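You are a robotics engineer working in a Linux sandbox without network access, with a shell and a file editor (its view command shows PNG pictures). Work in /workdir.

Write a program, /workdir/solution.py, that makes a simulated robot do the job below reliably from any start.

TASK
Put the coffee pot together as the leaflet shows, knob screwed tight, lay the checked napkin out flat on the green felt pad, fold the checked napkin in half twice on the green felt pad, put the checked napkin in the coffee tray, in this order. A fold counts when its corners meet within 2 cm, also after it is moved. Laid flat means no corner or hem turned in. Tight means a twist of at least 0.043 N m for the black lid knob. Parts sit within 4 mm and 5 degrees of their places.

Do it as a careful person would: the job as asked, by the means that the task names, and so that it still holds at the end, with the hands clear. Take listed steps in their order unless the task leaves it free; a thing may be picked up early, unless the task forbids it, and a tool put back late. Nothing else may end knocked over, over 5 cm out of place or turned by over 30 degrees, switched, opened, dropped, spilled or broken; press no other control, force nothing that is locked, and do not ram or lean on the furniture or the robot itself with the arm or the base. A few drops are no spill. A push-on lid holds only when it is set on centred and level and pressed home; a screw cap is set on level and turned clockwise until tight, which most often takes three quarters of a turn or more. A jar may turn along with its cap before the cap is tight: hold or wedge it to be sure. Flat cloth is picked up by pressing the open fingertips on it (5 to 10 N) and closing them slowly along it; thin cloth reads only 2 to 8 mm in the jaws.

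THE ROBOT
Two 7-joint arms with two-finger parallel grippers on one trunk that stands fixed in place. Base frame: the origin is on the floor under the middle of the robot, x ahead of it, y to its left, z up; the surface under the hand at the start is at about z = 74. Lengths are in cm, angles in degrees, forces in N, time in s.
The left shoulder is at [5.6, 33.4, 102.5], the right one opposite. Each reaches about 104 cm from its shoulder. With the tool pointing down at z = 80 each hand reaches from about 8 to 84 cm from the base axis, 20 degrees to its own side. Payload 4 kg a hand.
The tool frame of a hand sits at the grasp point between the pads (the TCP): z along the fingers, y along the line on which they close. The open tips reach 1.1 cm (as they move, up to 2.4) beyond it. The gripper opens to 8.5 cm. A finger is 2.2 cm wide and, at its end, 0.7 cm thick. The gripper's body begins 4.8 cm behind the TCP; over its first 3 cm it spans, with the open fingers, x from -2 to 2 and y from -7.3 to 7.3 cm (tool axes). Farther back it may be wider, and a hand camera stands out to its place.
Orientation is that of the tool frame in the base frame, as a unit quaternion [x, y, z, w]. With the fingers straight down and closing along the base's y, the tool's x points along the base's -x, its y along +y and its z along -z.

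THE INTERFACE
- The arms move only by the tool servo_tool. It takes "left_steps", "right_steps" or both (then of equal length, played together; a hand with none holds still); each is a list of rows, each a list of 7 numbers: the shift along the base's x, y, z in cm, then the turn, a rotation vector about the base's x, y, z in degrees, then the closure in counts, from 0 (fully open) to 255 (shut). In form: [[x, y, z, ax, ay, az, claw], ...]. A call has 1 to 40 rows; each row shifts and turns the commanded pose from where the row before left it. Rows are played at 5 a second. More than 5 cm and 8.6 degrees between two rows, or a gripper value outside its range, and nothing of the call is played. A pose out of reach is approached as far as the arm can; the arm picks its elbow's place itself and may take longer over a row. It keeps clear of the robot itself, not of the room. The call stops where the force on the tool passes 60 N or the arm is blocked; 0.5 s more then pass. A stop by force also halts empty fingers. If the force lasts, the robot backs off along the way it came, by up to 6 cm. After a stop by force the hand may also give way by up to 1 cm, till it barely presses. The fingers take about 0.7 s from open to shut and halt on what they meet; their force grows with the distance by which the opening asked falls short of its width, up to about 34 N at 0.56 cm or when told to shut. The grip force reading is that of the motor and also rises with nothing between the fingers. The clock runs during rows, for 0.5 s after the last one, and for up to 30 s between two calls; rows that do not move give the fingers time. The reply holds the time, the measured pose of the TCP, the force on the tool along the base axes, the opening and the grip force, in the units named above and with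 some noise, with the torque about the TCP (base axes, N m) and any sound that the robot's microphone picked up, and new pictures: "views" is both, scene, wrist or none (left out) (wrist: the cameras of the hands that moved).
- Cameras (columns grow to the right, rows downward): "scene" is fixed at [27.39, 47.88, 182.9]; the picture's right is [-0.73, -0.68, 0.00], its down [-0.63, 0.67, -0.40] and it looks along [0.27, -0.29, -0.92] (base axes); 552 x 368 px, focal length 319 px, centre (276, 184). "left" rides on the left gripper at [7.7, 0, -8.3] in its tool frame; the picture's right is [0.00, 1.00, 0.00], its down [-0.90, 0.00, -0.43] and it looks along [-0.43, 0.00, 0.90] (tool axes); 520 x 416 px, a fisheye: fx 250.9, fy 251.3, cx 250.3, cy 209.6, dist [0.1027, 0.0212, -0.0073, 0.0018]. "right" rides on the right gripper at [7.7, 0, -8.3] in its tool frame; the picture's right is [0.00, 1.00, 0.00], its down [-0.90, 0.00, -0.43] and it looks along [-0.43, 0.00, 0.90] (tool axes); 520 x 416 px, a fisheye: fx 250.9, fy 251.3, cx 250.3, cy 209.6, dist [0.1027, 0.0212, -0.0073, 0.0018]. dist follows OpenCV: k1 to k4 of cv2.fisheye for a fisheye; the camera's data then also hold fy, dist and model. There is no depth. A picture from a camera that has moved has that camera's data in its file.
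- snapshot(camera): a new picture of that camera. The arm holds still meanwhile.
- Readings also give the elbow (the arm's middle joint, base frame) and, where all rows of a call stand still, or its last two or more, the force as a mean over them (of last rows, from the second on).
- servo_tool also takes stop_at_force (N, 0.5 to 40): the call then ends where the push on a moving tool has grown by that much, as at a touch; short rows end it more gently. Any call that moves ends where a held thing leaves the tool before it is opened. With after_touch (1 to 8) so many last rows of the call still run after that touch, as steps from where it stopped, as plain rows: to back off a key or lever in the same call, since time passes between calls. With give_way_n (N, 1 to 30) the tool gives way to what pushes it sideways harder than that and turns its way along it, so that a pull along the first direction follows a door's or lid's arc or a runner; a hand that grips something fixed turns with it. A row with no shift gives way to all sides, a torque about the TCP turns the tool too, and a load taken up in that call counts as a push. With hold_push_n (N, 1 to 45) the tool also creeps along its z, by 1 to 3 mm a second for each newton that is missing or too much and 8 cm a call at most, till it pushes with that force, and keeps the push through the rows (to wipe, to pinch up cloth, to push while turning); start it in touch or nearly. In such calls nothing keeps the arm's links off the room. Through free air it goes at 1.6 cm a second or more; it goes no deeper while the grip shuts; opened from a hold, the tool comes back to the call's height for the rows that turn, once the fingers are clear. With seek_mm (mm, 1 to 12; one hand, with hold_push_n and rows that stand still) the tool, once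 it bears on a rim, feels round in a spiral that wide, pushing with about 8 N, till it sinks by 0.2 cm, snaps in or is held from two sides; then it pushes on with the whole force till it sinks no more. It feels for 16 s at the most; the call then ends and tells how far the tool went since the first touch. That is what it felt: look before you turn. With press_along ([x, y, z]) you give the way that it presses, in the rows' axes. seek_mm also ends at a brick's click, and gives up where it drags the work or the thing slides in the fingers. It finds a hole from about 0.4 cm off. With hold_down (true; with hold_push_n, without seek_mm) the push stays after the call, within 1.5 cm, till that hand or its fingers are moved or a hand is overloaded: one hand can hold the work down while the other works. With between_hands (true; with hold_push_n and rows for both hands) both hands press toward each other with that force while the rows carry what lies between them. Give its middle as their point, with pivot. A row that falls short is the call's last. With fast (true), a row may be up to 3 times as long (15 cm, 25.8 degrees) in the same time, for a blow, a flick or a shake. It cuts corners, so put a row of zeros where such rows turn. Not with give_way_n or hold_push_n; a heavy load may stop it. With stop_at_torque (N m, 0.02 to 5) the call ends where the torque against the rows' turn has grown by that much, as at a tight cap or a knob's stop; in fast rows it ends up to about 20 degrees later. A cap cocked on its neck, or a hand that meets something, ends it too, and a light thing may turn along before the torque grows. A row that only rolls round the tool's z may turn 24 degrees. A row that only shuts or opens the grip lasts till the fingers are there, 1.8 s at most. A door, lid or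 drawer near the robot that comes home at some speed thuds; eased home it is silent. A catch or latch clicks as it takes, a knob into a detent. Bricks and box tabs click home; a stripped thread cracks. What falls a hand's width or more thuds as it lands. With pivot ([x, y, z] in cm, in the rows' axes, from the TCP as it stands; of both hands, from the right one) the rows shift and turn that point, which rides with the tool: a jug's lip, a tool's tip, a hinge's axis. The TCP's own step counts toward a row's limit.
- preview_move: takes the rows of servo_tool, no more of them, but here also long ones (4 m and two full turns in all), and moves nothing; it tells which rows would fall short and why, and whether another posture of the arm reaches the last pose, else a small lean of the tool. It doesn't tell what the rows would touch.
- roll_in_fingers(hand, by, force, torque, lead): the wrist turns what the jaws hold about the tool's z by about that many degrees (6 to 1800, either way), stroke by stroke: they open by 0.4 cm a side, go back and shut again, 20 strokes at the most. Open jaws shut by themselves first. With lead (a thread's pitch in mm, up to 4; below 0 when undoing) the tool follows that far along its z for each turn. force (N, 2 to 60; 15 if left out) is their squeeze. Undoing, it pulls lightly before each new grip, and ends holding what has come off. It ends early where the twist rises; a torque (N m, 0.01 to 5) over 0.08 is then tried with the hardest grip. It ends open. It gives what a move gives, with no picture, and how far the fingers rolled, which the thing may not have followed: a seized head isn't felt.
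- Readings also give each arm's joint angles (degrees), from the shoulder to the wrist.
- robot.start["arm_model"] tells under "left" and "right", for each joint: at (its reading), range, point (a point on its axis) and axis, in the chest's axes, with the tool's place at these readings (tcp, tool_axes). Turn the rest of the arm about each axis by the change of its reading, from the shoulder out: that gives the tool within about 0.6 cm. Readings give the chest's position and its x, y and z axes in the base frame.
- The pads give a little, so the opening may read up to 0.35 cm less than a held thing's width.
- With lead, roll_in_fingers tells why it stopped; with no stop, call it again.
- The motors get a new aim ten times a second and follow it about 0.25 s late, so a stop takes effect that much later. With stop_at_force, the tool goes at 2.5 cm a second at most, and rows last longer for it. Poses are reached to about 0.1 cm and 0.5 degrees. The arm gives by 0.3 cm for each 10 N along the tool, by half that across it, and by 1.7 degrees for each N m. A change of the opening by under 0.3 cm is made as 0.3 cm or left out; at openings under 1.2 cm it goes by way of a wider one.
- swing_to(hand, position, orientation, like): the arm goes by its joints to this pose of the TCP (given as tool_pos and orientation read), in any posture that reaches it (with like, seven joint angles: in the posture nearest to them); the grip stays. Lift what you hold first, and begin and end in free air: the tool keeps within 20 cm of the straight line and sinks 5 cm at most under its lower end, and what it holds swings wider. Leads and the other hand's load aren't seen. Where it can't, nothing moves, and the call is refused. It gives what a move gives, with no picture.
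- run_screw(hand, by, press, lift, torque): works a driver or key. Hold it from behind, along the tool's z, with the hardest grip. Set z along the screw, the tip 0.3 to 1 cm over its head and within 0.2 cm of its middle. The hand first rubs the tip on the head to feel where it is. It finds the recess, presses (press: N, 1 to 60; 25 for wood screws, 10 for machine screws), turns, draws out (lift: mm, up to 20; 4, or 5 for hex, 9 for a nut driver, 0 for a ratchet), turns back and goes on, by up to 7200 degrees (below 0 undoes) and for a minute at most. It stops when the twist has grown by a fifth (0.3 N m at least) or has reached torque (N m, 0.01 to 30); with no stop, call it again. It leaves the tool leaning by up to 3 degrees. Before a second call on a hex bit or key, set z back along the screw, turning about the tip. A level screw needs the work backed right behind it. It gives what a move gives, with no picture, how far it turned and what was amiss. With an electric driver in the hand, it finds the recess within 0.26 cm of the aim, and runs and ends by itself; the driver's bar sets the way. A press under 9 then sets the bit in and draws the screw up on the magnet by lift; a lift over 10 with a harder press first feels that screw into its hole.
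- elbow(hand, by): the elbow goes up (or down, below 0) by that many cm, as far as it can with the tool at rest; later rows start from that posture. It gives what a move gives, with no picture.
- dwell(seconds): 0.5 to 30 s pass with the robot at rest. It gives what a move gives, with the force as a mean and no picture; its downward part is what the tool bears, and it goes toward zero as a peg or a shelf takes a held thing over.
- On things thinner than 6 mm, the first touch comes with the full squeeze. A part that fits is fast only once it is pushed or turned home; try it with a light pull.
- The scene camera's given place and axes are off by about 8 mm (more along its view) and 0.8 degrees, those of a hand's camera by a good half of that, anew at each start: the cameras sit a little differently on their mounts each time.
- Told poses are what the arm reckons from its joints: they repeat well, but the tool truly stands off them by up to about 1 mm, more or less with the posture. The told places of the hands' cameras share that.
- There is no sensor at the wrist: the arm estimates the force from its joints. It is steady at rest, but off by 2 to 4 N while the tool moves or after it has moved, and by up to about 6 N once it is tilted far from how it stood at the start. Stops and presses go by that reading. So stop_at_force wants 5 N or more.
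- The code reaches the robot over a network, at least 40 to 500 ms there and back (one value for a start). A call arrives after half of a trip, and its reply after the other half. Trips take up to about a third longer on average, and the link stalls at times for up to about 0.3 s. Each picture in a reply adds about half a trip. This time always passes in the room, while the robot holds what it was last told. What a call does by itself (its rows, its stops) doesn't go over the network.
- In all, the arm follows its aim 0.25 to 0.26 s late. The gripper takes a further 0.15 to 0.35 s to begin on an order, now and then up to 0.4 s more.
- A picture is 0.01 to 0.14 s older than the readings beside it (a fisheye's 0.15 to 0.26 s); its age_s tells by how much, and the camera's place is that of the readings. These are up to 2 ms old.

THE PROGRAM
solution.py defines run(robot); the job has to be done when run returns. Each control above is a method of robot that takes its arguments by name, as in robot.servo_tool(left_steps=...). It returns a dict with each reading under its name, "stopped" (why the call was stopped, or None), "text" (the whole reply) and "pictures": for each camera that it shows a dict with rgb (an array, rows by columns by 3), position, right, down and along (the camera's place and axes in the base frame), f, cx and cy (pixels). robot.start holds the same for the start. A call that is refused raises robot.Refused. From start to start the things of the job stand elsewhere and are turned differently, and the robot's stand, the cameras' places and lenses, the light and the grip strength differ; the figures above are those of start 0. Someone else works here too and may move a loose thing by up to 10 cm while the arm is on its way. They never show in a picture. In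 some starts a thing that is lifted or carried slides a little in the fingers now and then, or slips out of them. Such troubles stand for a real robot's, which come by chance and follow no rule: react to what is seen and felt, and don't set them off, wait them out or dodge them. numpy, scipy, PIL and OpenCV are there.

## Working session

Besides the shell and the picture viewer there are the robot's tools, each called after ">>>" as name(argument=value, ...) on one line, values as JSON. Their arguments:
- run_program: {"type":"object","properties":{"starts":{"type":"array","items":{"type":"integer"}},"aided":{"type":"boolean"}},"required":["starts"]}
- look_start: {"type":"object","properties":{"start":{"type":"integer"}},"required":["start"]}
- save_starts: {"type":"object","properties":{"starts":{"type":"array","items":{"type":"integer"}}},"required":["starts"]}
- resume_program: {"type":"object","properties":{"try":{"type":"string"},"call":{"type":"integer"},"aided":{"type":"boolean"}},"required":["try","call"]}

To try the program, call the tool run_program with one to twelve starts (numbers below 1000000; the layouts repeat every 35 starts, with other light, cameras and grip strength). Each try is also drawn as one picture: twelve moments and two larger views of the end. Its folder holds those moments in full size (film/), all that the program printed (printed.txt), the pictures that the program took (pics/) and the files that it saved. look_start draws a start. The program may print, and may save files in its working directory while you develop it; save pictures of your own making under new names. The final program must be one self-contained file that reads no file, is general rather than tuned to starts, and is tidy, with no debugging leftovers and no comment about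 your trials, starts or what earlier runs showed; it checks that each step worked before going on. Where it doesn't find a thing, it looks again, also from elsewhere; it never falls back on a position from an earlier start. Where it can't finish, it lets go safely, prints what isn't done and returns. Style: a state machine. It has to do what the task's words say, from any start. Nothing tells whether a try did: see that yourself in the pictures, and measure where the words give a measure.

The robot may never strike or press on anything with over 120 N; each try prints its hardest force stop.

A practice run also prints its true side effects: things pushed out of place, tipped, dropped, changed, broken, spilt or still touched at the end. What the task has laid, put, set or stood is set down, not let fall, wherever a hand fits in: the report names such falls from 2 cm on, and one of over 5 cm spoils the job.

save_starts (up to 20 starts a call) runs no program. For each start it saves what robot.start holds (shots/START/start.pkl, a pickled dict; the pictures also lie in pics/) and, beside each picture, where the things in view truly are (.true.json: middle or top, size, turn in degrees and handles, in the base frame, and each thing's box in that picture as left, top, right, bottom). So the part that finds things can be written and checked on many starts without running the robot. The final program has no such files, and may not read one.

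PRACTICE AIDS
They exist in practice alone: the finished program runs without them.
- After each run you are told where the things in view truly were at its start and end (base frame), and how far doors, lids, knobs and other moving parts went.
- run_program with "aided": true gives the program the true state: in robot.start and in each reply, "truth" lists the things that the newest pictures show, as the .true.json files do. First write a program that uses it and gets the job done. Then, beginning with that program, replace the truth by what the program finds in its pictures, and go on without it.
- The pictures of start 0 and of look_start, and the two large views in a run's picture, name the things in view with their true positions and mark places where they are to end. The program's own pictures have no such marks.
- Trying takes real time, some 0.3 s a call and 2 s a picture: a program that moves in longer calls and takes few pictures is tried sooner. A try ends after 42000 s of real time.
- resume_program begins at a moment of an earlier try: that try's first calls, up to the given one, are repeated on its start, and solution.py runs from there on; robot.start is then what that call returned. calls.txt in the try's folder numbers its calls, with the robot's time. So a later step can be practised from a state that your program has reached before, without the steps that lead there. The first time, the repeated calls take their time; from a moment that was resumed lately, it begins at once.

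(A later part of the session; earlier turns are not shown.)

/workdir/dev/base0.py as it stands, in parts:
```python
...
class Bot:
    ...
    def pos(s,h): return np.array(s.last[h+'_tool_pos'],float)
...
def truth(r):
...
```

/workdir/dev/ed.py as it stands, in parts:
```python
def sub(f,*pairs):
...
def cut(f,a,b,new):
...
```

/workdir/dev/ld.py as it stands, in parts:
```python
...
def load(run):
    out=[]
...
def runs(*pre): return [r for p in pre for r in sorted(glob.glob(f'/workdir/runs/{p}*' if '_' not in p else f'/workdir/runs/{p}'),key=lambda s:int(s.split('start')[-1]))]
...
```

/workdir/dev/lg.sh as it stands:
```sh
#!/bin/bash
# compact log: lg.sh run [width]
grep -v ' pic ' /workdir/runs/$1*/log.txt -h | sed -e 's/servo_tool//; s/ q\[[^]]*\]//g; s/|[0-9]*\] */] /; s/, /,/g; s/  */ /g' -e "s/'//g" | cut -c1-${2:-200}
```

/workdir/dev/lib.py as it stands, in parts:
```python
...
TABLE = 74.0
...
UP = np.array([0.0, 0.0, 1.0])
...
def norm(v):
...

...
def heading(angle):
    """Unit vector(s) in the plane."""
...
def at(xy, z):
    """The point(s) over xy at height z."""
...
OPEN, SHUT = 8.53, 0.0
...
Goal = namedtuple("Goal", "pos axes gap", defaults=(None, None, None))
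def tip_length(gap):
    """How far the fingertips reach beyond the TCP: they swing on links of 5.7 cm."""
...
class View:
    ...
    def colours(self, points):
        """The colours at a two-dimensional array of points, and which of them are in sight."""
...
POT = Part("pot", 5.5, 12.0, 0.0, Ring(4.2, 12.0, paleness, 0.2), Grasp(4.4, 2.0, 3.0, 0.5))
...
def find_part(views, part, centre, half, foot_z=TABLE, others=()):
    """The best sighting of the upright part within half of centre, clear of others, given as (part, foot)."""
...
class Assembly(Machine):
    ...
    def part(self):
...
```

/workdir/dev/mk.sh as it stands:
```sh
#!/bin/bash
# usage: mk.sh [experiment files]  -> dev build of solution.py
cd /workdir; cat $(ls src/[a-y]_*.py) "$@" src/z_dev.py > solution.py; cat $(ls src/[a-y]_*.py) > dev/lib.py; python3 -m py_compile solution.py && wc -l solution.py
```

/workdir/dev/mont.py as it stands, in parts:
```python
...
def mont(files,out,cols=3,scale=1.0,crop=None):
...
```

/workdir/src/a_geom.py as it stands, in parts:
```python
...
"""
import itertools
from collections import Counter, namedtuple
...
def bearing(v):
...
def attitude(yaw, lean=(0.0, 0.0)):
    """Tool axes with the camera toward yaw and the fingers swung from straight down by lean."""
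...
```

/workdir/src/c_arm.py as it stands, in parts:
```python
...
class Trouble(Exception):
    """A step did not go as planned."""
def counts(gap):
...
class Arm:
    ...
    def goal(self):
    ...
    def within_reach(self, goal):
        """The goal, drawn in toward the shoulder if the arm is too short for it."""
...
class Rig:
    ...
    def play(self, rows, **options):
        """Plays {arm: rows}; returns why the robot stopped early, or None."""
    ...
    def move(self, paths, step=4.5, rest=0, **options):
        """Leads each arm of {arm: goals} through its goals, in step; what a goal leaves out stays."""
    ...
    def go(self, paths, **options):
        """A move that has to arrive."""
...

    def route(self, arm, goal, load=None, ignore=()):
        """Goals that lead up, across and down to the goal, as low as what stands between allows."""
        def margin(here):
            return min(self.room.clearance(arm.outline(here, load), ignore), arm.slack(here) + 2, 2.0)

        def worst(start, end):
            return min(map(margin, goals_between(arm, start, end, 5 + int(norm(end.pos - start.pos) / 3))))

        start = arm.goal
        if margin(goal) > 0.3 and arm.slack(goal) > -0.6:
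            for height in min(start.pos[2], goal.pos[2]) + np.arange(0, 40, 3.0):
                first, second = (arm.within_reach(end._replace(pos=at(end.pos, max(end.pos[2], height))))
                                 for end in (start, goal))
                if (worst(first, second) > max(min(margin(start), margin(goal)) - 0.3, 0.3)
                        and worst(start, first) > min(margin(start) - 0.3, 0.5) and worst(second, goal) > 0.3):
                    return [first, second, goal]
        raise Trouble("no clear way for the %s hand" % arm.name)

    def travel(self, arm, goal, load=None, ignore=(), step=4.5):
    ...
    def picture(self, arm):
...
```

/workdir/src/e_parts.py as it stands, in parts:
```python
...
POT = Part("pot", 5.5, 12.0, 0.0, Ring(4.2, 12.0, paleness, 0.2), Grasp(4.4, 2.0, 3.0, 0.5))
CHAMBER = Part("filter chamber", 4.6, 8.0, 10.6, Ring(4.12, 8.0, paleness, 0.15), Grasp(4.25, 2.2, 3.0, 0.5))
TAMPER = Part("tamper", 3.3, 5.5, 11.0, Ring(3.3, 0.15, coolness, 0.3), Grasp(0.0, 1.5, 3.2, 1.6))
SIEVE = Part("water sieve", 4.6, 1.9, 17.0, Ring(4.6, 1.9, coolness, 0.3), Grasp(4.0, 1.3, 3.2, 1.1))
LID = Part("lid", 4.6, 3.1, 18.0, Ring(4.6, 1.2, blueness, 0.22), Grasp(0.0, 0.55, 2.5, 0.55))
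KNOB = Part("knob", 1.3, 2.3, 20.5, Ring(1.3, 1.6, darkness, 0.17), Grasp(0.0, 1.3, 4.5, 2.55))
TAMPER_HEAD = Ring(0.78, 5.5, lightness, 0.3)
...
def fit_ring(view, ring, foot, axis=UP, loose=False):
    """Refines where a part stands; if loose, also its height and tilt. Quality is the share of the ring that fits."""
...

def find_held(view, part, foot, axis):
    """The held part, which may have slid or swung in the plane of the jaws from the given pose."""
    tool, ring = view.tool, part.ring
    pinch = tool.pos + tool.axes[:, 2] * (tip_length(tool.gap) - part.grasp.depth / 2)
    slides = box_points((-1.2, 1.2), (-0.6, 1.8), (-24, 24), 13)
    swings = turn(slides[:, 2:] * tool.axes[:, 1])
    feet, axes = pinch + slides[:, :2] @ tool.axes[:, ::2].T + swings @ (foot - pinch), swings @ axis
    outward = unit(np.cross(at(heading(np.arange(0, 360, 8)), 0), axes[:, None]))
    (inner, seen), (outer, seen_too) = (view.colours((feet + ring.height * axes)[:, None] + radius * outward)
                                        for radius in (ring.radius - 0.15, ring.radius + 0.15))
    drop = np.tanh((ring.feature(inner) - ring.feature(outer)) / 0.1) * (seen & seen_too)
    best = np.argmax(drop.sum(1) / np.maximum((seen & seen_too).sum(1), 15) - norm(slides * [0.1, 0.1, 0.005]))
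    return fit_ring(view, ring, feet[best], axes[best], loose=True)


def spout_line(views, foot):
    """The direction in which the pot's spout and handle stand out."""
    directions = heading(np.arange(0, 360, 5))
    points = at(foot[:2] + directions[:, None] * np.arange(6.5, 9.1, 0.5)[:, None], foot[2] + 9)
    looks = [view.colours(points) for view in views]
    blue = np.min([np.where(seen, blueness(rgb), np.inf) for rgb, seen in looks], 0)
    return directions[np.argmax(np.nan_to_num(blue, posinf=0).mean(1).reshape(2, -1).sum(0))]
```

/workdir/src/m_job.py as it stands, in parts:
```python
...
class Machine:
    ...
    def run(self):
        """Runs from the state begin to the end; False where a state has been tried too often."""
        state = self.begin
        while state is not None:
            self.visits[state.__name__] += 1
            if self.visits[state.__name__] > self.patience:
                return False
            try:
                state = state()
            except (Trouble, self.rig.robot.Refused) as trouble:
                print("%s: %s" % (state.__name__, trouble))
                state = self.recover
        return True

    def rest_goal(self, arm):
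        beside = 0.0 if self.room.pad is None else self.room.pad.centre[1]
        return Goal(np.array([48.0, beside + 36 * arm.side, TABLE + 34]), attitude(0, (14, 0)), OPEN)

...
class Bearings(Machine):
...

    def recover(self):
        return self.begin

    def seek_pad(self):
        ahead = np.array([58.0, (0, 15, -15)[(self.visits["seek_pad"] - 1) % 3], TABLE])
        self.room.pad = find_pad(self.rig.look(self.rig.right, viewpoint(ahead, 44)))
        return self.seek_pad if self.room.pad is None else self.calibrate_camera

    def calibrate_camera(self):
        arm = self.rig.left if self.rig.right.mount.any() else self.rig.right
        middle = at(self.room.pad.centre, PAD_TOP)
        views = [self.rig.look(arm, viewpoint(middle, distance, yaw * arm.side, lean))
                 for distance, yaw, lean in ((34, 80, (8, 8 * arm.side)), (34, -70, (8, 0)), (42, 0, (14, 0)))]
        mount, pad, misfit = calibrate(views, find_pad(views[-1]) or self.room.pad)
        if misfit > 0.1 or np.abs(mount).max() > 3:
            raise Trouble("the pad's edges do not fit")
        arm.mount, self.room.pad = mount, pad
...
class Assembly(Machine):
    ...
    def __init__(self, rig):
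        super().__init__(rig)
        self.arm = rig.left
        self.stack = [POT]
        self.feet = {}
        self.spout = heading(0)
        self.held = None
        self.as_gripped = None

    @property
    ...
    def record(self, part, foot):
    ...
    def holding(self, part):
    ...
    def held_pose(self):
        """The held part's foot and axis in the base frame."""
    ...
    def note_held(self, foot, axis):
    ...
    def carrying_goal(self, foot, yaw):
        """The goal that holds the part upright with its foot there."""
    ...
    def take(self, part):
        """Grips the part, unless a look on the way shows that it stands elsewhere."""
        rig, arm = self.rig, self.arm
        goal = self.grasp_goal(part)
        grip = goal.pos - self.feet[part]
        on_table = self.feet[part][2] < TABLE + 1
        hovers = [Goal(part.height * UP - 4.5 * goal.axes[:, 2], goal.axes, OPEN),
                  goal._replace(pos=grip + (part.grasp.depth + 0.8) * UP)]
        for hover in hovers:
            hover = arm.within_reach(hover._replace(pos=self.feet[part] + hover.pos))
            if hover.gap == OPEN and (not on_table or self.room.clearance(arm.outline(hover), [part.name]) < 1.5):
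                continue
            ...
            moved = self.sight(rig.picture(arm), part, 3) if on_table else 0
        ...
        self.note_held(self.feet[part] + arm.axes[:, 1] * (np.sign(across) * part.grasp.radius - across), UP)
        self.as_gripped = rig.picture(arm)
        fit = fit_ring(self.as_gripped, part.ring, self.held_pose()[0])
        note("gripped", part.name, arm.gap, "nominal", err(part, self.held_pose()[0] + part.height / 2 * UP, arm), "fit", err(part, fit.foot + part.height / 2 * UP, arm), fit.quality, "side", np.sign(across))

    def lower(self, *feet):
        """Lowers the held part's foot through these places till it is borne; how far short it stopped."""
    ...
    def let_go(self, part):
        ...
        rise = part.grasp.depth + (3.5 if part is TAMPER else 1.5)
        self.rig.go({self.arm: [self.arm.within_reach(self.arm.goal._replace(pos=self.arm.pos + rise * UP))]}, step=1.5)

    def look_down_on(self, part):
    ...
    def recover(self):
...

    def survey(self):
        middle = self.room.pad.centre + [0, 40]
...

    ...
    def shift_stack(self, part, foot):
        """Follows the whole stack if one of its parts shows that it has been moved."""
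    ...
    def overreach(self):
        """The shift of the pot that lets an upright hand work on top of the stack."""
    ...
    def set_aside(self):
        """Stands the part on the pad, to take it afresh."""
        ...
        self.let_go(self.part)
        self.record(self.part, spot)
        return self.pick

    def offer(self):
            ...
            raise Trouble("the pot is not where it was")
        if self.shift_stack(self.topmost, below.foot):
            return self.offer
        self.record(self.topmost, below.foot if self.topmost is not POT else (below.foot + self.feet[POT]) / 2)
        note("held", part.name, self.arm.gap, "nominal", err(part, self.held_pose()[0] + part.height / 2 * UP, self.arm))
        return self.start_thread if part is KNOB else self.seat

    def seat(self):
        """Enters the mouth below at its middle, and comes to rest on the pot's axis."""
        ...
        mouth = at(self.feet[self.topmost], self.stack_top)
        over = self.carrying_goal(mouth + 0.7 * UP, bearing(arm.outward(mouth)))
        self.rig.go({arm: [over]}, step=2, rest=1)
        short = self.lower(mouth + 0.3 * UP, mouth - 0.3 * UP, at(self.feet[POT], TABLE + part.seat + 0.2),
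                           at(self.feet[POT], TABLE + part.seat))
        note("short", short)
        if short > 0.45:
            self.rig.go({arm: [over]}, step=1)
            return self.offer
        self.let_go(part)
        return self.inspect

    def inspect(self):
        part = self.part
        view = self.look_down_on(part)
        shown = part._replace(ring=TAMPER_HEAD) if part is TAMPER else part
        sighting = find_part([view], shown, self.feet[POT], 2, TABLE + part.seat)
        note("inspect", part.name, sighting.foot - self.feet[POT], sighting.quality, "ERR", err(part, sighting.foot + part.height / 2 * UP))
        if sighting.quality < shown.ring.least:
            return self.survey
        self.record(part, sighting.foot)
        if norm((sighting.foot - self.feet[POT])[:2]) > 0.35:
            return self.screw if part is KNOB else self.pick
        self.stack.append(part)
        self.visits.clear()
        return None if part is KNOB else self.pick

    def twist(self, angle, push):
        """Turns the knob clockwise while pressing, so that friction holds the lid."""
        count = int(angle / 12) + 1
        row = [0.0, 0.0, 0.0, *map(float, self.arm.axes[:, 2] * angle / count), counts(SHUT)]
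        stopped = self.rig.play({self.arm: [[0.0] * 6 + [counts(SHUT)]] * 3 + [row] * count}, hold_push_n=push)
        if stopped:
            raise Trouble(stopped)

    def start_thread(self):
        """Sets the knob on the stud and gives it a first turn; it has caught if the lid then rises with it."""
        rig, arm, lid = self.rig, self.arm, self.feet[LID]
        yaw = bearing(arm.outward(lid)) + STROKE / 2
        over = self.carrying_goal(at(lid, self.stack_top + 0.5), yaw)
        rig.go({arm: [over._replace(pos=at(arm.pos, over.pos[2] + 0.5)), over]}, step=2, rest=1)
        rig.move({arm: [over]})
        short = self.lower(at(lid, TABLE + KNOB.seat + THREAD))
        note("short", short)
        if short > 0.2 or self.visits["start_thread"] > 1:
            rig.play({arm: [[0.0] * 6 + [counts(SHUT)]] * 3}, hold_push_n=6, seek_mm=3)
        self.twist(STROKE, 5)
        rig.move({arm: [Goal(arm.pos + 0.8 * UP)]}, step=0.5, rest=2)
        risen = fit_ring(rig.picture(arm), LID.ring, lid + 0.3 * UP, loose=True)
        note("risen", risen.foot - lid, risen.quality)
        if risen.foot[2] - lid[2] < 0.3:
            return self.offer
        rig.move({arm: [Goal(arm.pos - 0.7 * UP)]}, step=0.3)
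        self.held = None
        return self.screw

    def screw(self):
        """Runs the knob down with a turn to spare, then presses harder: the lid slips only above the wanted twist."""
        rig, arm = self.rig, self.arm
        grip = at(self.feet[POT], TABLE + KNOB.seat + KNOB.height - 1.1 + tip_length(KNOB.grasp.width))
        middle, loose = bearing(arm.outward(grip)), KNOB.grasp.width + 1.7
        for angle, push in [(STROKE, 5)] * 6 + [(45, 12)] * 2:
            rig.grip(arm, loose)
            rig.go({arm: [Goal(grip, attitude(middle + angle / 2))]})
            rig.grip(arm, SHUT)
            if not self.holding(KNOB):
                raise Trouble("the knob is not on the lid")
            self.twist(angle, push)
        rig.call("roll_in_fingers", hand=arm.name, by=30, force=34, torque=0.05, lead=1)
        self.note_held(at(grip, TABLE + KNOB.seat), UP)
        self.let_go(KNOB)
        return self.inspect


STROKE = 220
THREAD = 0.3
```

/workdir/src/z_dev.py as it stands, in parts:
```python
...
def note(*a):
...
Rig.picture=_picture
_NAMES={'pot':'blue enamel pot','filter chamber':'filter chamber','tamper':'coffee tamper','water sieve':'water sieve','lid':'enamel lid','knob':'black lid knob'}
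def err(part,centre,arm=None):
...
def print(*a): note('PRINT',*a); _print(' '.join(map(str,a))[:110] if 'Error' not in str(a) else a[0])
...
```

View /workdir/dev/o.png

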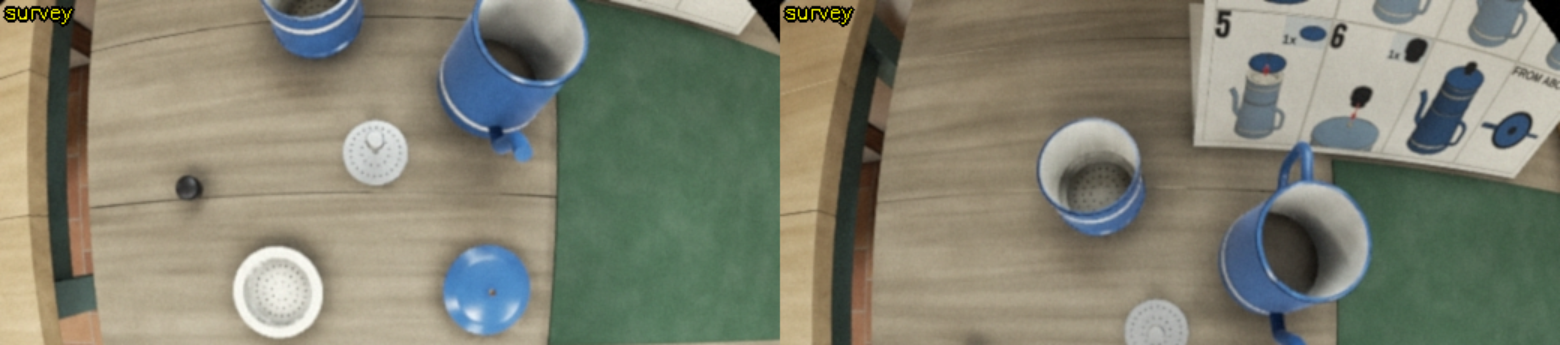

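```bash
cd /workdir; cat > dev/t_leaf.py <<'E'
from ld import *
V=load(runs('021_start1')[0])
W=[v for v in V if v.call>=80][:4]
print([ (v.tag,v.call) for v in W]); print(W[-1].truth['enamel lid'],W[-1].truth['water sieve']['centre'])
mont([v.rgb for v in W],'/workdir/dev/o.png',4,0.75)
E
python3 dev/t_leaf.py
```

```text
[('take<pick<run<run', 80), ('offer<run<run<run', 83), ('look<survey<run<run', 88), ('look<survey<run<run', 90)]
{'name': 'enamel lid', 'centre': [62.5, 41.3, 94.4], 'size': [9.2, 9.0, 3.1], 'yaw': 142.0, 'tilt': 0, 'foot_top_z': [92.9, 96.0]} [66.0, 41.9, 91.9]
```

View /workdir/dev/o.png

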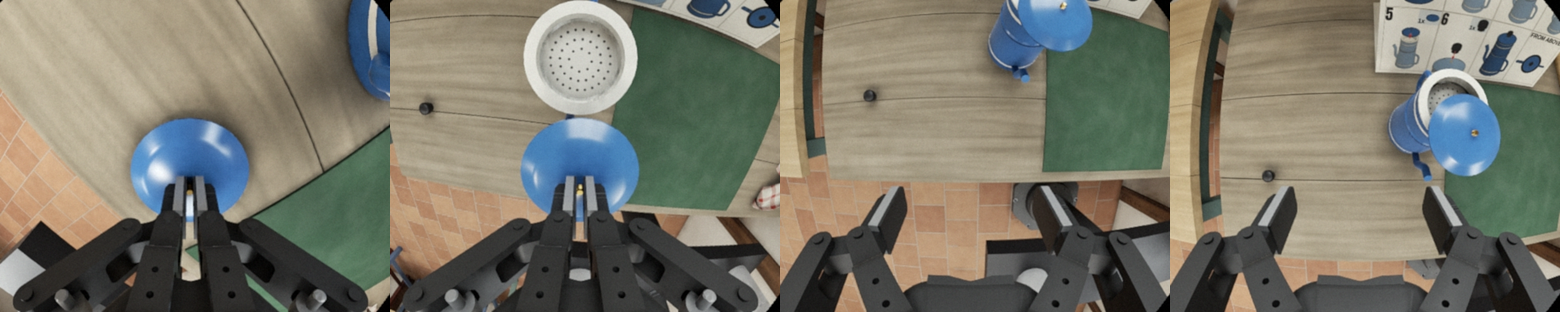

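```bash
cd /workdir; grep -v ' pic ' runs/021_start2/log.txt | grep -B14 'fell short' | sed -e 's/servo_tool//; s/, /,/g; s/  */ /g' | cut -c1-220 | tail -8;  grep -v ' pic ' runs/021_start13/log.txt | grep -B16 'roll_in' | sed -e 's/servo_tool//; s/, /,/g; s/  */ /g' | cut -c1-140; dev/lg.sh 021_start13 250| grep -A8 'STATE start_thread'
```

```text
[367|476] #146 {'hold_push_n': 5} |l [72.39,35.42,97.67] F[2.1,-1.1,2.8] T0.26 g2.52 q[-5,57,-14,27,11,96,107] 
[369|480] #147 |l [72.38,35.41,97.67] F[2.2,-0.4,-2.4] T0.2 g4.2 q[-5,57,-14,27,11,96,107] 
[373|483] #148 |l [72.21,35.54,97.66] F[0.9,0.0,-0.2] T-0.04 g4.2 q[-1,56,5,30,-4,94,-21] 
[375|485] #149 |l [72.22,35.54,97.67] F[0.9,0.1,-0.1] T-0.02 g2.6 q[-1,56,5,30,-4,94,-21] 
[378|490] #150 {'hold_push_n': 12} |l [72.4,35.39,97.65] F[2.4,-0.7,12.6] T0.09 g2.6 q[-3,55,-2,31,1,93,22] 
[380|493] #151 |l [72.39,35.4,97.65] F[1.7,1.0,-0.3] T0.03 g4.24 q[-3,55,-2,31,1,93,22] 
[382|495] #152 |l [72.16,35.55,96.96] F[0.5,-0.2,-1.6] T0.0 g4.24 q[-1,57,5,28,-4,96,-21] 
[382|495] PRINT screw: the move fell short
[316|400] #125 |l [64.0,44.18,98.07] F[1.9,-0.2,0.4] T-0.07 g4.24 q[-19,43,-17,57,12,82,104] 
[322|405] #126 |l [63.99,44.22,97.8] F[1.3,-0.1,1.8] T0.16 g4.24 q[3,43,31,58,-21,83,-98] 
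[324|407] #127 |l [63.99,44.21,97.81] F[1.6,-0.1,1.7] T0.16 g2.59 q[3,43,31,58,-21,83,-98] 
[332|423] #128 {'hold_push_n': 5} |l [63.99,44.18,97.79] F[0.7,-0.7,6.3] T0.07 g2.59 q[-19,43,-18,57,13,81,102] 
[334|427] #129 |l [63.98,44.17,97.79] F[0.7,-0.5,1.3] T0.01 g4.24 q[-19,43,-19,57,13,81,102] 
[340|431] #130 |l [63.96,44.21,97.78] F[0.8,-0.9,0.9] T0.09 g4.24 q[2,44,30,58,-20,83,-98] 
[342|433] #131 |l [64.02,44.26,97.78] F[1.0,-0.6,1.4] T0.09 g2.51 q[2,44,30,58,-20,84,-98] 
[349|450] #132 {'hold_push_n': 5} |l [64.07,44.27,97.75] F[1.0,0.0,5.3] T0.04 g2.51 q[-20,43,-19,57,13,81,102] 
[351|453] #133 |l [64.07,44.26,97.76] F[0.1,-0.7,1.2] T-0.01 g4.29 q[-20,43,-19,57,13,81,102] 
[356|456] #134 |l [63.84,44.17,97.74] F[1.2,-0.4,-0.7] T-0.06 g4.29 q[-7,41,10,59,-7,80,-18] 
[357|458] #135 |l [63.84,44.19,97.72] F[1.4,-0.5,-0.4] T-0.06 g2.59 q[-7,41,10,59,-7,80,-18] 
[360|465] #136 {'hold_push_n': 12} |l [63.97,44.21,97.7] F[1.5,-2.6,12.8] T0.25 g2.59 q[-12,41,-1,60,0,78,23] 
[362|469] #137 |l [63.97,44.23,97.7] F[0.8,-2.1,-0.1] T0.11 g4.24 q[-12,41,-1,60,0,78,23] 
[364|471] #138 |l [63.87,44.19,97.07] F[1.5,-1.2,0.8] T-0.13 g4.24 q[-7,42,10,58,-7,80,-18] 
[367|474] #139 |l [63.86,44.21,97.15] F[1.7,-0.9,0.5] T-0.16 g2.51 q[-7,42,10,58,-7,80,-18] 
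[369|480] #140 {'hold_push_n': 12} |l [63.87,44.23,97.15] F[2.3,-1.6,11.6] T0.15 g2.51 q[-11,42,0,58,0,80,22] 
[375|491] #141 roll_in_fingers {'by': 30,'force': 34,'torque': 0.05,'lead': 1} |l [63.8,44.25,97.14] F[2.4,-0.3,1.3] T0.08 g3.75 q[-14,42,-7
[206] STATE start_thread 1
[212] #100 |l [63.92,44.13,98.93] F[-0.1,0.9,-0.3] T-0.04 g2.51 
[213] #101 |l [63.9,44.14,99.03] F[-0.7,0.7,-0.4] T-0.06 g2.51 
[214] #102 {stop_at_force: 7} |l [63.92,44.17,98.49] F[-1.7,-0.5,5.6] T-0.04 g2.51 
[216] #103 {stop_at_force: 7} |l [63.93,44.17,98.49] F[-2.5,-0.7,10.1] T-0.04 g2.51 
[216] short 0.30
[233] #104 {hold_push_n: 6,seek_mm: 3} |l [63.79,44.27,98.17] F[3.3,-0.4,6.2] T-0.07 g2.51 the left tool went since the first touch: [-0.14,0.1,-0.3]
[240] #105 {hold_push_n: 5} |l [63.66,44.21,98.15] F[0.2,-2.2,3.7] T0.0 g2.51 
[242] #106 |l [63.68,44.22,98.8] F[-0.4,-0.8,-0.5] T0.01 g2.51 
```

```bash
cd /workdir; cat dev/ed.py; python3 - <<'E'
import sys; sys.path.insert(0,'dev')
from ed import *
cut('src/e_parts.py','def find_held','def spout_line','''def sag_of(view, part, foot):
    """How far below the given place of its foot the part is seen."""
    ring, sags = part.ring, np.arange(-1.2, 2.0, 0.03)
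    outward = at(heading(np.arange(0, 360, 5)), 0)
    centres = foot + (ring.height - sags)[:, None, None] * UP
    (inner, seen), (outer, seen_too) = (view.colours(centres + (ring.radius + out) * outward) for out in (-0.1, 0.1))
    drop = np.tanh((ring.feature(inner) - ring.feature(outer)) / 0.3) * (seen & seen_too)
    return sags[np.argmax(drop.sum(1) / np.maximum((seen & seen_too).sum(1), 15))]


''')
E
dev/mk.sh; cat > dev/t_sag.py <<'E'
from ld import *
N={CHAMBER:'filter chamber',TAMPER:'coffee tamper',SIEVE:'water sieve',LID:'enamel lid',KNOB:'black lid knob'}
import collections
res=collections.defaultdict(list)
for r in runs('021'):
    for v in load(r):
        st=v.tag.split('<')[0]
        for p,n in N.items():
            t=v.truth.get(n)
            if t is None: continue
            foot=np.array(t['centre'])-p.height/2*UP
            if st in('take','offer') and v.tool.gap<2.7 and norm(foot+p.height*UP-v.tool.pos)<5.5 and abs(v.tool.gap-p.grasp.width)<.2:
                res[st,p.name].append(round(sag_of(v,p,foot),2))
            if st=='start_thread' and p is LID: res[st,p.name].append((round(sag_of(v,p,foot),2),round(foot[2]-92,2)))
            if 'inspect' in v.tag and abs(foot[2]-TABLE-p.seat)<.3 and abs(v.origin[2]-23-max(92.6,TABLE+p.seat+p.height))<.25:
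                ring=TAMPER_HEAD if p is TAMPER else p.ring
                s=fit_ring(v,ring,foot,loose=True)
                res['insp',p.name].append((round(s.foot[2]-foot[2],2),round(np.degrees(norm(s.axis[:2])))))
for k in sorted(res): print(k,str(res[k]).replace('np.float64',''))
E
python3 dev/t_sag.py
```

```text
def sub(f,*pairs):
    p='/workdir/src/'+f; s=open(p).read()
    for a,b in zip(pairs[::2],pairs[1::2]):
        if s.count(a)!=1: print('!!',f,s.count(a),'matches for',a[:70])
        s=s.replace(a,b)
    open(p,'w').write(s)
def cut(f,a,b,new):
    p='/workdir/src/'+f; s=open(p).read(); i=s.index(a); j=s.index(b,i+1) if b else len(s)
    open(p,'w').write(s[:i]+new+s[j:])
1077 solution.pyTraceback (most recent call last):
  File "<stdin>", line 3, in <module>
  File "/workdir/dev/ed.py", line 8, in cut
    p='/workdir/src/'+f; s=open(p).read(); i=s.index(a); j=s.index(b,i+1) if b else len(s)
                           ~~~~^^^
FileNotFoundError: [Errno 2] No such file or directory: '/workdir/src/src/e_parts.py'
Traceback (most recent call last):
  File "/workdir/dev/t_sag.py", line 13, in <module>
    res[st,p.name].append(round(sag_of(v,p,foot),2))
                                ^^^^^^
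NameError: name 'sag_of' is not defined
```

```bash
cd /workdir; python3 - <<'E'
import sys; sys.path.insert(0,'dev')
from ed import *
cut('e_parts.py','def find_held','def spout_line','''def sag_of(view, part, foot):
    """How far below the given place of its foot the part is seen."""
    ring, sags = part.ring, np.arange(-1.2, 2.0, 0.03)
    outward = at(heading(np.arange(0, 360, 5)), 0)
    centres = foot + (ring.height - sags)[:, None, None] * UP
    (inner, seen), (outer, seen_too) = (view.colours(centres + (ring.radius + out) * outward) for out in (-0.1, 0.1))
    drop = np.tanh((ring.feature(inner) - ring.feature(outer)) / 0.3) * (seen & seen_too)
    return sags[np.argmax(drop.sum(1) / np.maximum((seen & seen_too).sum(1), 15))]


''')
E
dev/mk.sh; python3 dev/t_sag.py
```

```text
1072 solution.py
('insp', 'filter chamber') [((0.05), 2), ((0.03), 3), ((0.0), 0), ((0.04), 3), ((0.04), 5), ((0.0), 0), ((-0.04), 7), ((0.16), 3), ((0.2), 4), ((0.0), 0), ((0.11), 5), ((0.1), 5), ((0.0), 0)]
('insp', 'knob') [((0.52), 16)]
('insp', 'lid') [((0.18), 5), ((0.45), 9), ((0.35), 3)]
('insp', 'tamper') [((0.97), 21), ((3.26), 0), ((1.38), 20), ((3.42), 1), ((1.93), 19), ((3.54), 0), ((2.88), 26), ((3.17), 0)]
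('insp', 'water sieve') [((0.13), 2), ((0.24), 4), ((0.24), 2), ((0.27), 4)]
('offer', 'filter chamber') [(0.18), (0.06), (0.09), (0.15), (0.12), (0.09), (0.09), (0.18), (0.12), (0.12), (0.12), (0.21), (0.15), (0.18), (0.21)]
('offer', 'knob') [(0.93), (1.14), (1.02), (0.9), (0.87), (0.3), (1.17)]
('offer', 'lid') [(0.15), (0.09), (0.24), (-0.09), (0.03), (0.09)]
('offer', 'tamper') [(-0.03), (0.15), (0.27), (0.03), (0.09), (0.03), (-0.15), (0.06), (-0.03), (0.03), (-0.3), (-0.12), (0.51), (0.3)]
('offer', 'water sieve') [(0.12), (0.24), (0.09), (0.03), (0.3), (0.24)]
('start_thread', 'lid') [((0.03), (0.35)), ((0.09), (0.25)), ((0.15), (0.65)), ((-0.15), (0.25)), ((0.06), (0.55))]
('take', 'filter chamber') [(0.15), (0.12), (0.12), (0.12), (0.12), (0.12), (0.15), (0.09), (0.18), (0.12), (0.15), (0.24), (0.03), (0.12), (0.24)]
('take', 'knob') [(1.05), (1.11), (0.96), (0.42), (0.96), (1.11)]
('take', 'lid') [(0.09), (0.21), (0.09), (0.0), (0.06), (0.21)]
('take', 'tamper') [(-0.06), (0.06), (0.09), (-0.03), (-0.03), (0.21), (0.18)]
('take', 'water sieve') [(0.15), (0.18), (0.09), (-0.06), (0.18), (0.18)]
```

```bash
cd /workdir; python3 - <<'E'
import sys; sys.path.insert(0,'dev')
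from ed import *
sub('c_arm.py','''    def route(self''','''    def settle(self, arm, goal, step=1.0):
        """Ends exactly at the goal: after a push, the first move is off by what the arm gave."""
        for _ in range(3):
            self.move({arm: [goal]}, step=step, rest=1)
            if norm(arm.pos - goal.pos) < 0.12:
                break

    def route(self''')
sub('m_job.py','''        self.as_gripped = None
''','''        self.sag = 0.0
        self.threaded = False
''',
'''        self.as_gripped = rig.picture(arm)
        fit = fit_ring(self.as_gripped, part.ring, self.held_pose()[0])
        note("gripped", part.name, arm.gap, "nominal", err(part, self.held_pose()[0] + part.height / 2 * UP, arm), "fit", err(part, fit.foot + part.height / 2 * UP, arm), fit.quality, "side", np.sign(across))
''','''        self.sag = sag_of(rig.picture(arm), part, self.held_pose()[0])
        note("gripped", part.name, arm.gap, "nominal", err(part, self.held_pose()[0] + part.height / 2 * UP, arm), self.sag)
''')
cut('m_job.py','    def recover(self):\n        if self.held','    def survey','''    def recover(self):
        if self.held is not None and self.holding(self.part):
            return self.set_aside
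        self.held = None
        self.free_hand(self.arm)
        if self.threaded:
            return self.screw
        near_stack = POT in self.feet and norm((self.arm.pos - self.feet[POT])[:2]) < 10
        return self.inspect if near_stack else self.survey

    def abandon(self):
        if self.held is not None and self.holding(self.part):
            self.set_aside()
        super().abandon()

''')
sub('m_job.py','''        self.record(self.part, spot)
        return self.pick
''','''        self.record(self.part, spot)
        return self.survey
''','''        if self.shift_stack(self.topmost, below.foot):
            return self.offer
''','''        if self.shift_stack(self.topmost, below.foot):
            return self.set_aside if part is CHAMBER and norm(self.overreach()) > 0.6 else self.offer
        slid = sag_of(view, part, self.held_pose()[0]) - self.sag
        note("slid", slid)
        if slid > 0.3 and part is not KNOB:
            self.note_held(self.held_pose()[0] - slid * UP, UP)
''','''        over = self.carrying_goal(mouth + 0.7 * UP, bearing(arm.outward(mouth)))
        self.rig.go({arm: [over]}, step=2, rest=1)
''','''        over = self.carrying_goal(mouth + 2 * UP, bearing(arm.outward(mouth)))
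        self.rig.go({arm: [over]}, step=2, rest=1)
''','''        if short > 0.45:
            self.rig.go({arm: [over]}, step=1)
            return self.offer
''','''        if short > (2.0 if part is TAMPER else 0.45):
            self.rig.move({arm: [over]}, step=1)
            return self.offer if self.visits["seat"] % 2 else self.set_aside
''')
cut('m_job.py','    def inspect','    def twist','''    def inspect(self):
        """Looks whether the part sits in its place, or lies on top of the stack."""
        part = self.part
        view = self.look_down_on(part)
        shown = part._replace(ring=TAMPER_HEAD) if part is TAMPER else part
        seated = find_part([view], shown, self.feet[POT], 2, TABLE + part.seat)
        note("inspect", part.name, seated.foot - self.feet[POT], seated.quality, "ERR", err(part, seated.foot + part.height / 2 * UP))
        if self.set_in and seated.quality > shown.ring.least and norm((seated.foot - self.feet[POT])[:2]) < 0.35:
            self.record(part, seated.foot)
            self.stack.append(part)
            self.visits.clear()
            self.set_in = False
            return None if part is KNOB else self.pick
        self.set_in = False
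        if self.threaded:
            return self.screw
        atop = find_part([view], part, self.feet[POT], 5, self.stack_top)
        best = max(seated, atop, key=lambda sighting: sighting.quality)
        note("atop", atop.foot - self.feet[POT], atop.quality)
        if best.quality < part.ring.least:
            return self.survey
        self.record(part, best.foot)
        return self.pick

''')
sub('m_job.py','''        self.threaded = False
''','''        self.set_in = self.threaded = False
''','''        self.let_go(part)
        return self.inspect

    def inspect''','''        self.let_go(part)
        self.set_in = True
        return self.inspect

    def inspect''')
cut('m_job.py','    def start_thread','STROKE = 220','''    def start_thread(self):
        """Sets the knob on the stud and gives it a first turn; it has caught if the lid then rises with it."""
        rig, arm, lid = self.rig, self.arm, self.feet[LID]
        over = self.carrying_goal(at(lid, self.stack_top + 1.5), bearing(arm.outward(lid)) + STROKE / 2)
        rig.go({arm: [over._replace(pos=at(arm.pos, over.pos[2])), over]}, step=2)
        rig.settle(arm, over)
        short = self.lower(at(lid, TABLE + KNOB.seat + THREAD))
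        note("short", short)
        if short > 0.2 or self.visits["start_thread"] > 1:
            rig.play({arm: [[0.0] * 6 + [counts(SHUT)]] * 3}, hold_push_n=6, seek_mm=3)
        self.twist(STROKE, 5)
        low, sag = arm.pos, sag_of(rig.picture(arm), LID, lid)
        rig.settle(arm, Goal(low + 0.7 * UP), step=0.5)
        risen = sag - sag_of(rig.picture(arm), LID, lid)
        note("risen", risen, arm.pos - low)
        if risen < 0.3:
            return self.offer
        rig.move({arm: [Goal(low + 0.1 * UP)]}, step=0.3)
        self.held, self.threaded = None, True
        return self.screw

    def screw(self):
        """Runs the knob down with a turn to spare, then presses harder: the lid slips only above the wanted twist."""
        rig, arm = self.rig, self.arm
        grip = at(self.feet[POT], TABLE + KNOB.seat + KNOB.height - 1.2 + tip_length(KNOB.grasp.width))
        middle, loose = bearing(arm.outward(grip)), KNOB.grasp.width + 1.7
        if norm(arm.pos - grip) > 2:
            rig.travel(arm, Goal(grip + 2.5 * UP, attitude(middle), loose))
        for angle, push in [(STROKE, 5)] * 6 + [(45, 12)] * 2:
            rig.grip(arm, loose)
            rig.move({arm: [Goal(grip + push / 15 * UP, attitude(middle + angle / 2))]})
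            rig.settle(arm, Goal(grip))
            rig.grip(arm, SHUT)
            if not self.holding(KNOB):
                self.threaded = False
                raise Trouble("the knob is not on the lid")
            self.twist(angle, push)
        self.note_held(at(grip, TABLE + KNOB.seat), UP)
        self.let_go(KNOB)
        self.set_in = True
        return self.inspect


''')
sub('m_job.py','''        self.rig.go({self.arm: [self.arm.within_reach(self.arm.goal._replace(pos=self.arm.pos + rise * UP))]}, step=1.5)
''','''        self.raise_hand(self.arm, rise + 0.5)
''','''            if self.visits[state.__name__] > self.patience:
                return False
''','''            if self.visits[state.__name__] > self.patience:
                with contextlib.suppress(Trouble, self.rig.robot.Refused):
                    self.abandon()
                return False
''','''    def rest_goal(self''','''    def abandon(self):
        for arm in self.rig.arms:
            self.free_hand(arm)

    def raise_hand(self, arm, by):
        self.rig.move({arm: [arm.within_reach(arm.goal._replace(pos=arm.pos + by * UP))]}, step=1.5)

    def free_hand(self, arm):
        self.rig.grip(arm, min(arm.gap + 1.5, OPEN))
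        self.raise_hand(arm, 8)

    def rest_goal(self''')
sub('a_geom.py','import itertools','import contextlib\nimport itertools')
E
dev/mk.sh; cat dev/base0.py | head -150; ls dev
```

```text
1118 solution.py
import numpy as np, cv2, time, pickle, json
from scipy.spatial.transform import Rotation as Rot, Slerp

DOWN = np.diag([-1.0, 1.0, -1.0])
def rot(axis, deg):
    a=np.asarray(axis,float); return Rot.from_rotvec(a/np.linalg.norm(a)*np.radians(deg)).as_matrix()
def down(yaw=0., pitch=0., roll=0.):
    return rot([0,0,1],yaw)@rot([0,1,0],-pitch)@rot([1,0,0],roll)@DOWN
class Bot:
    def __init__(s, robot):
        s.r=robot; s.n=0
        if "left_tool_pos" not in robot.start: robot.start=robot.dwell(seconds=.5)
        s.last=robot.start
        s.claw={h:(0 if robot.start[h+'_finger_gap']>8.3 else 255 if robot.start[h+'_grip_force']>5 else int(np.clip(255*(1-robot.start[h+'_finger_gap']/8.5),0,255))) for h in('left','right')}
        s.log=[]
    def pos(s,h): return np.array(s.last[h+'_tool_pos'],float)
    def R(s,h): return Rot.from_quat(s.last[h+'_orientation']).as_matrix()
    def F(s,h): return np.array(s.last[h+'_contact_force'])
    def gap(s,h): return s.last[h+'_finger_gap']
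    def servo(s,**k):
        s.last=s.r.servo_tool(**k)
        if s.last['stopped']: print('  stopped:',s.last['stopped'])
        return s.last
    def move(s, speed=4.5, turn=8., **kw):
        goals={h:kw.pop(h) for h in('left','right') if h in kw}
        goals={h:(g if isinstance(g,list) else [g]) for h,g in goals.items()}
        rows={h:[] for h in goals}
        cur={h:(s.pos(h),s.R(h),s.claw[h]) for h in goals}
        for i in range(len(next(iter(goals.values())))):
            d={};n=1
            for h,g in goals.items():
                g=tuple(g[i])+(None,None)
                p=cur[h][0] if g[0] is None else np.array(g[0],float); R=cur[h][1] if g[1] is None else g[1]; c=cur[h][2] if g[2] is None else g[2]
                dp=p-cur[h][0]; dr=np.degrees(Rot.from_matrix(R@cur[h][1].T).as_rotvec())
                n=max(n,int(np.ceil(np.linalg.norm(dp)/speed)),int(np.ceil(np.linalg.norm(dr)/turn)))
                d[h]=(dp,dr,cur[h][2],c); cur[h]=(p,R,c)
            for h,(dp,dr,c0,c1) in d.items():
                rows[h]+=[[*map(float,dp/n),*map(float,dr/n),float(c0+(c1-c0)*(k+1)/n)] for k in range(n)]
        N=len(next(iter(rows.values())))
        for a in range(0,N,40):
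            s.servo(**{h+'_steps':r[a:a+40] for h,r in rows.items()},**kw)
            for h in rows: s.claw[h]=rows[h][a:a+40][-1][6]
            if s.last['stopped']: break
        return s.last
    def grip(s,h,c,n=1,**kw):
        c0=s.claw[h]; s.claw[h]=c
        return s.servo(**{h+'_steps':[[0,0,0,0,0,0,float(c0+(c-c0)*(k+1)/n)] for k in range(n)]},**kw)
    def snap(s,cam,tag=''):
        r=s.r.snapshot(camera=cam); p=r['pictures'][cam]
        d=dict(p); d['cam']=cam; d['tag']=tag; d['truth']=r.get('truth'); d['read']={k:v for k,v in s.last.items() if k not in('pictures','text','truth','arm_model')}
        s.log.append(d); return d
    def save(s): pickle.dump(s.log,open('log.pkl','wb'))
    def show(s,h,tag=''):
        l=s.last; print(tag,'t',l['clock'],l[h+'_tool_pos'],'F',l[h+'_contact_force'],'T',l[h+'_torque'],'gap',l[h+'_finger_gap'],l[h+'_grip_force'],'q',l[h+'_joint angles'])
def truth(r):
    t=r['truth']
    if isinstance(t,dict) and 'things' in t: t=t['things']
    return {a['name']:a for a in t}
def aim(az=0.,tilt=0.,roll=0.):
    return rot([0,0,1],az)@rot([0,1,0],-tilt)@np.diag([1.,-1,-1])@rot([0,0,1],roll)
def home(b):
    for h,sg in(('left',1),('right',-1)):
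        b.last=b.r.swing_to(hand=h,position=[52,30*sg,108],orientation=list(map(float,Rot.from_matrix(aim(0,20)).as_quat())),like=[0,10,0,90,0,60,0]); b.show(h,'home')
def nap(d):
    t=truth(d).get('checked napkin'); return t and (t['own_corners'],t['lies_open'],{k:v for k,v in t.items() if k not in('own_corners','lies_open','name','corners')})
def claw(g): return float(np.clip(255*(1-g/8.53),0,255))
def tip(g): return 2.4-5.715+np.sqrt(5.715**2-(g/2-.62)**2)
def u2(deg): return np.array([np.cos(np.radians(deg)),np.sin(np.radians(deg))])
def pinch(b,hs,g,n=8,push=7):
    c=claw(g)
    b.servo(**{h+'_steps':[[0,0,0,0,0,0,c]]*1+[[0,0,-.001,0,0,0,c+(255-c)*k/n] for k in range(1,n+1)] for h in hs},hold_push_n=push)
    for h in hs: b.claw[h]=255
T0=time.time()
def both(b,tag):
    l=b.last
    print(tag,'t',l['clock'],'real',round(time.time()-T0),*[f"| {l[h+'_tool_pos']} F{l[h+'_contact_force']} g{l[h+'_finger_gap']} e{np.round(l[h+'_elbow']).astype(int).tolist()} q7 {l[h+'_joint angles'][6]:.0f}" for h in('left','right')])
def cornerpinch(b,h,c,bis,outer,g,roll=0,push=7,n=6,side=1,pics=True,lat=0,tilt=0):
    """closing along direction bis (inward); outer finger's face `outer` cm inside the tip"""
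    u=np.r_[u2(bis),0]; v=np.r_[u2(bis+90),0]; p=np.r_[c[:2],74.6]+u*(outer+g/2)+v*lat
    R=rot(v,-roll)@aim(bis+90*side,tilt)
    p=p-R[:,2]*tip(g)+[0,0,1.1*abs(np.sin(np.radians(tilt)))]
    b.move(**{h:[(p+[0,0,6],R,claw(g)),(p+[0,0,1],R),(p+[0,0,-.05],R)]}); b.show(h,'down')
    if pics: b.snap(h)
    pinch(b,[h],g,n,push); b.show(h,'pinch')
    if pics: print(nap(b.snap(h))[0])
def pinchpose(c,bis,outer=-.4,g=4.2,roll=3,side=1,lat=0,tilt=0,z=74.6):
    u=np.r_[u2(bis),0]; v=np.r_[u2(bis+90),0]; p=np.r_[c[:2],z]+u*(outer+g/2)+v*lat
    R=rot(v,-roll)@aim(bis+90*side,tilt)
    return p-R[:,2]*tip(g)+[0,0,1.1*abs(np.sin(np.radians(tilt)))],R
def pinch2(b,P,g,push=7):
    b.move(**{h:[(p+[0,0,7],R,claw(g)),(p+[0,0,1],R),(p+[0,0,-.05],R)] for h,(p,R) in P.items()})
    pinch(b,list(P),g,6,push); both(b,'pinch')
HS=('left','right')
def look(b,px,py,h='right'):
    sg=1 if h=='right' else -1; o='left' if h=='right' else 'right'
    b.move(**{o:[([45,py+sg*33,105],aim(0,20),0)],h:[([px+0,py,106],aim(0,32),0)]})
    d=b.snap(h,'top'); print(nap(d)); return d
def release(b,hs,g=4,up=10):
    b.move(**{h:[(b.pos(h)+[0,0,.01],None,claw(g)),(b.pos(h)+[0,0,.02],None),(b.pos(h)+[0,0,.03],None),(b.pos(h)+[0,0,up],None)] for h in hs})
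def look(b,px,py,h='right'):
    sg=1 if h=='right' else -1; o='left' if h=='right' else 'right'
    b.move(**{o:[([45,py+sg*33,105],aim(0,20),0)],h:[([px-14,py,104],aim(0,15),0)]})
    d=b.snap(h,'top'); print(nap(d)); return d
def stroke(b,S,z,d0=7,d1=-1.5):
    W={}
    for h,(c,bis,side) in S.items():
        u=np.r_[u2(bis),0]; R=aim(bis+90*side); p=np.r_[c[:2],z]+u*d0; q=np.r_[c[:2],z]+u*d1
        W[h]=[(p+[0,0,5],R,255),(p+[0,0,1],R)]+[(p+(q-p)*k/6,R) for k in range(7)]+[(q+[0,0,5],R)]
    b.move(**W)
base0.py
cam0.py
e1.py
e10.py
e11.py
e12.py
e13.py
e2.py
e3.py
e4.py
e5.py
e6.py
e7.py
e8.py
e9.py
ed.py
kin.py
ld.py
lg.sh
lib.py
mk.sh
mont.py
mounts.pkl
o.png
orth.py
show.sh
t_cal.py
t_close.py
t_held.py
t_leaf.py
t_parts.py
t_sag.py
```

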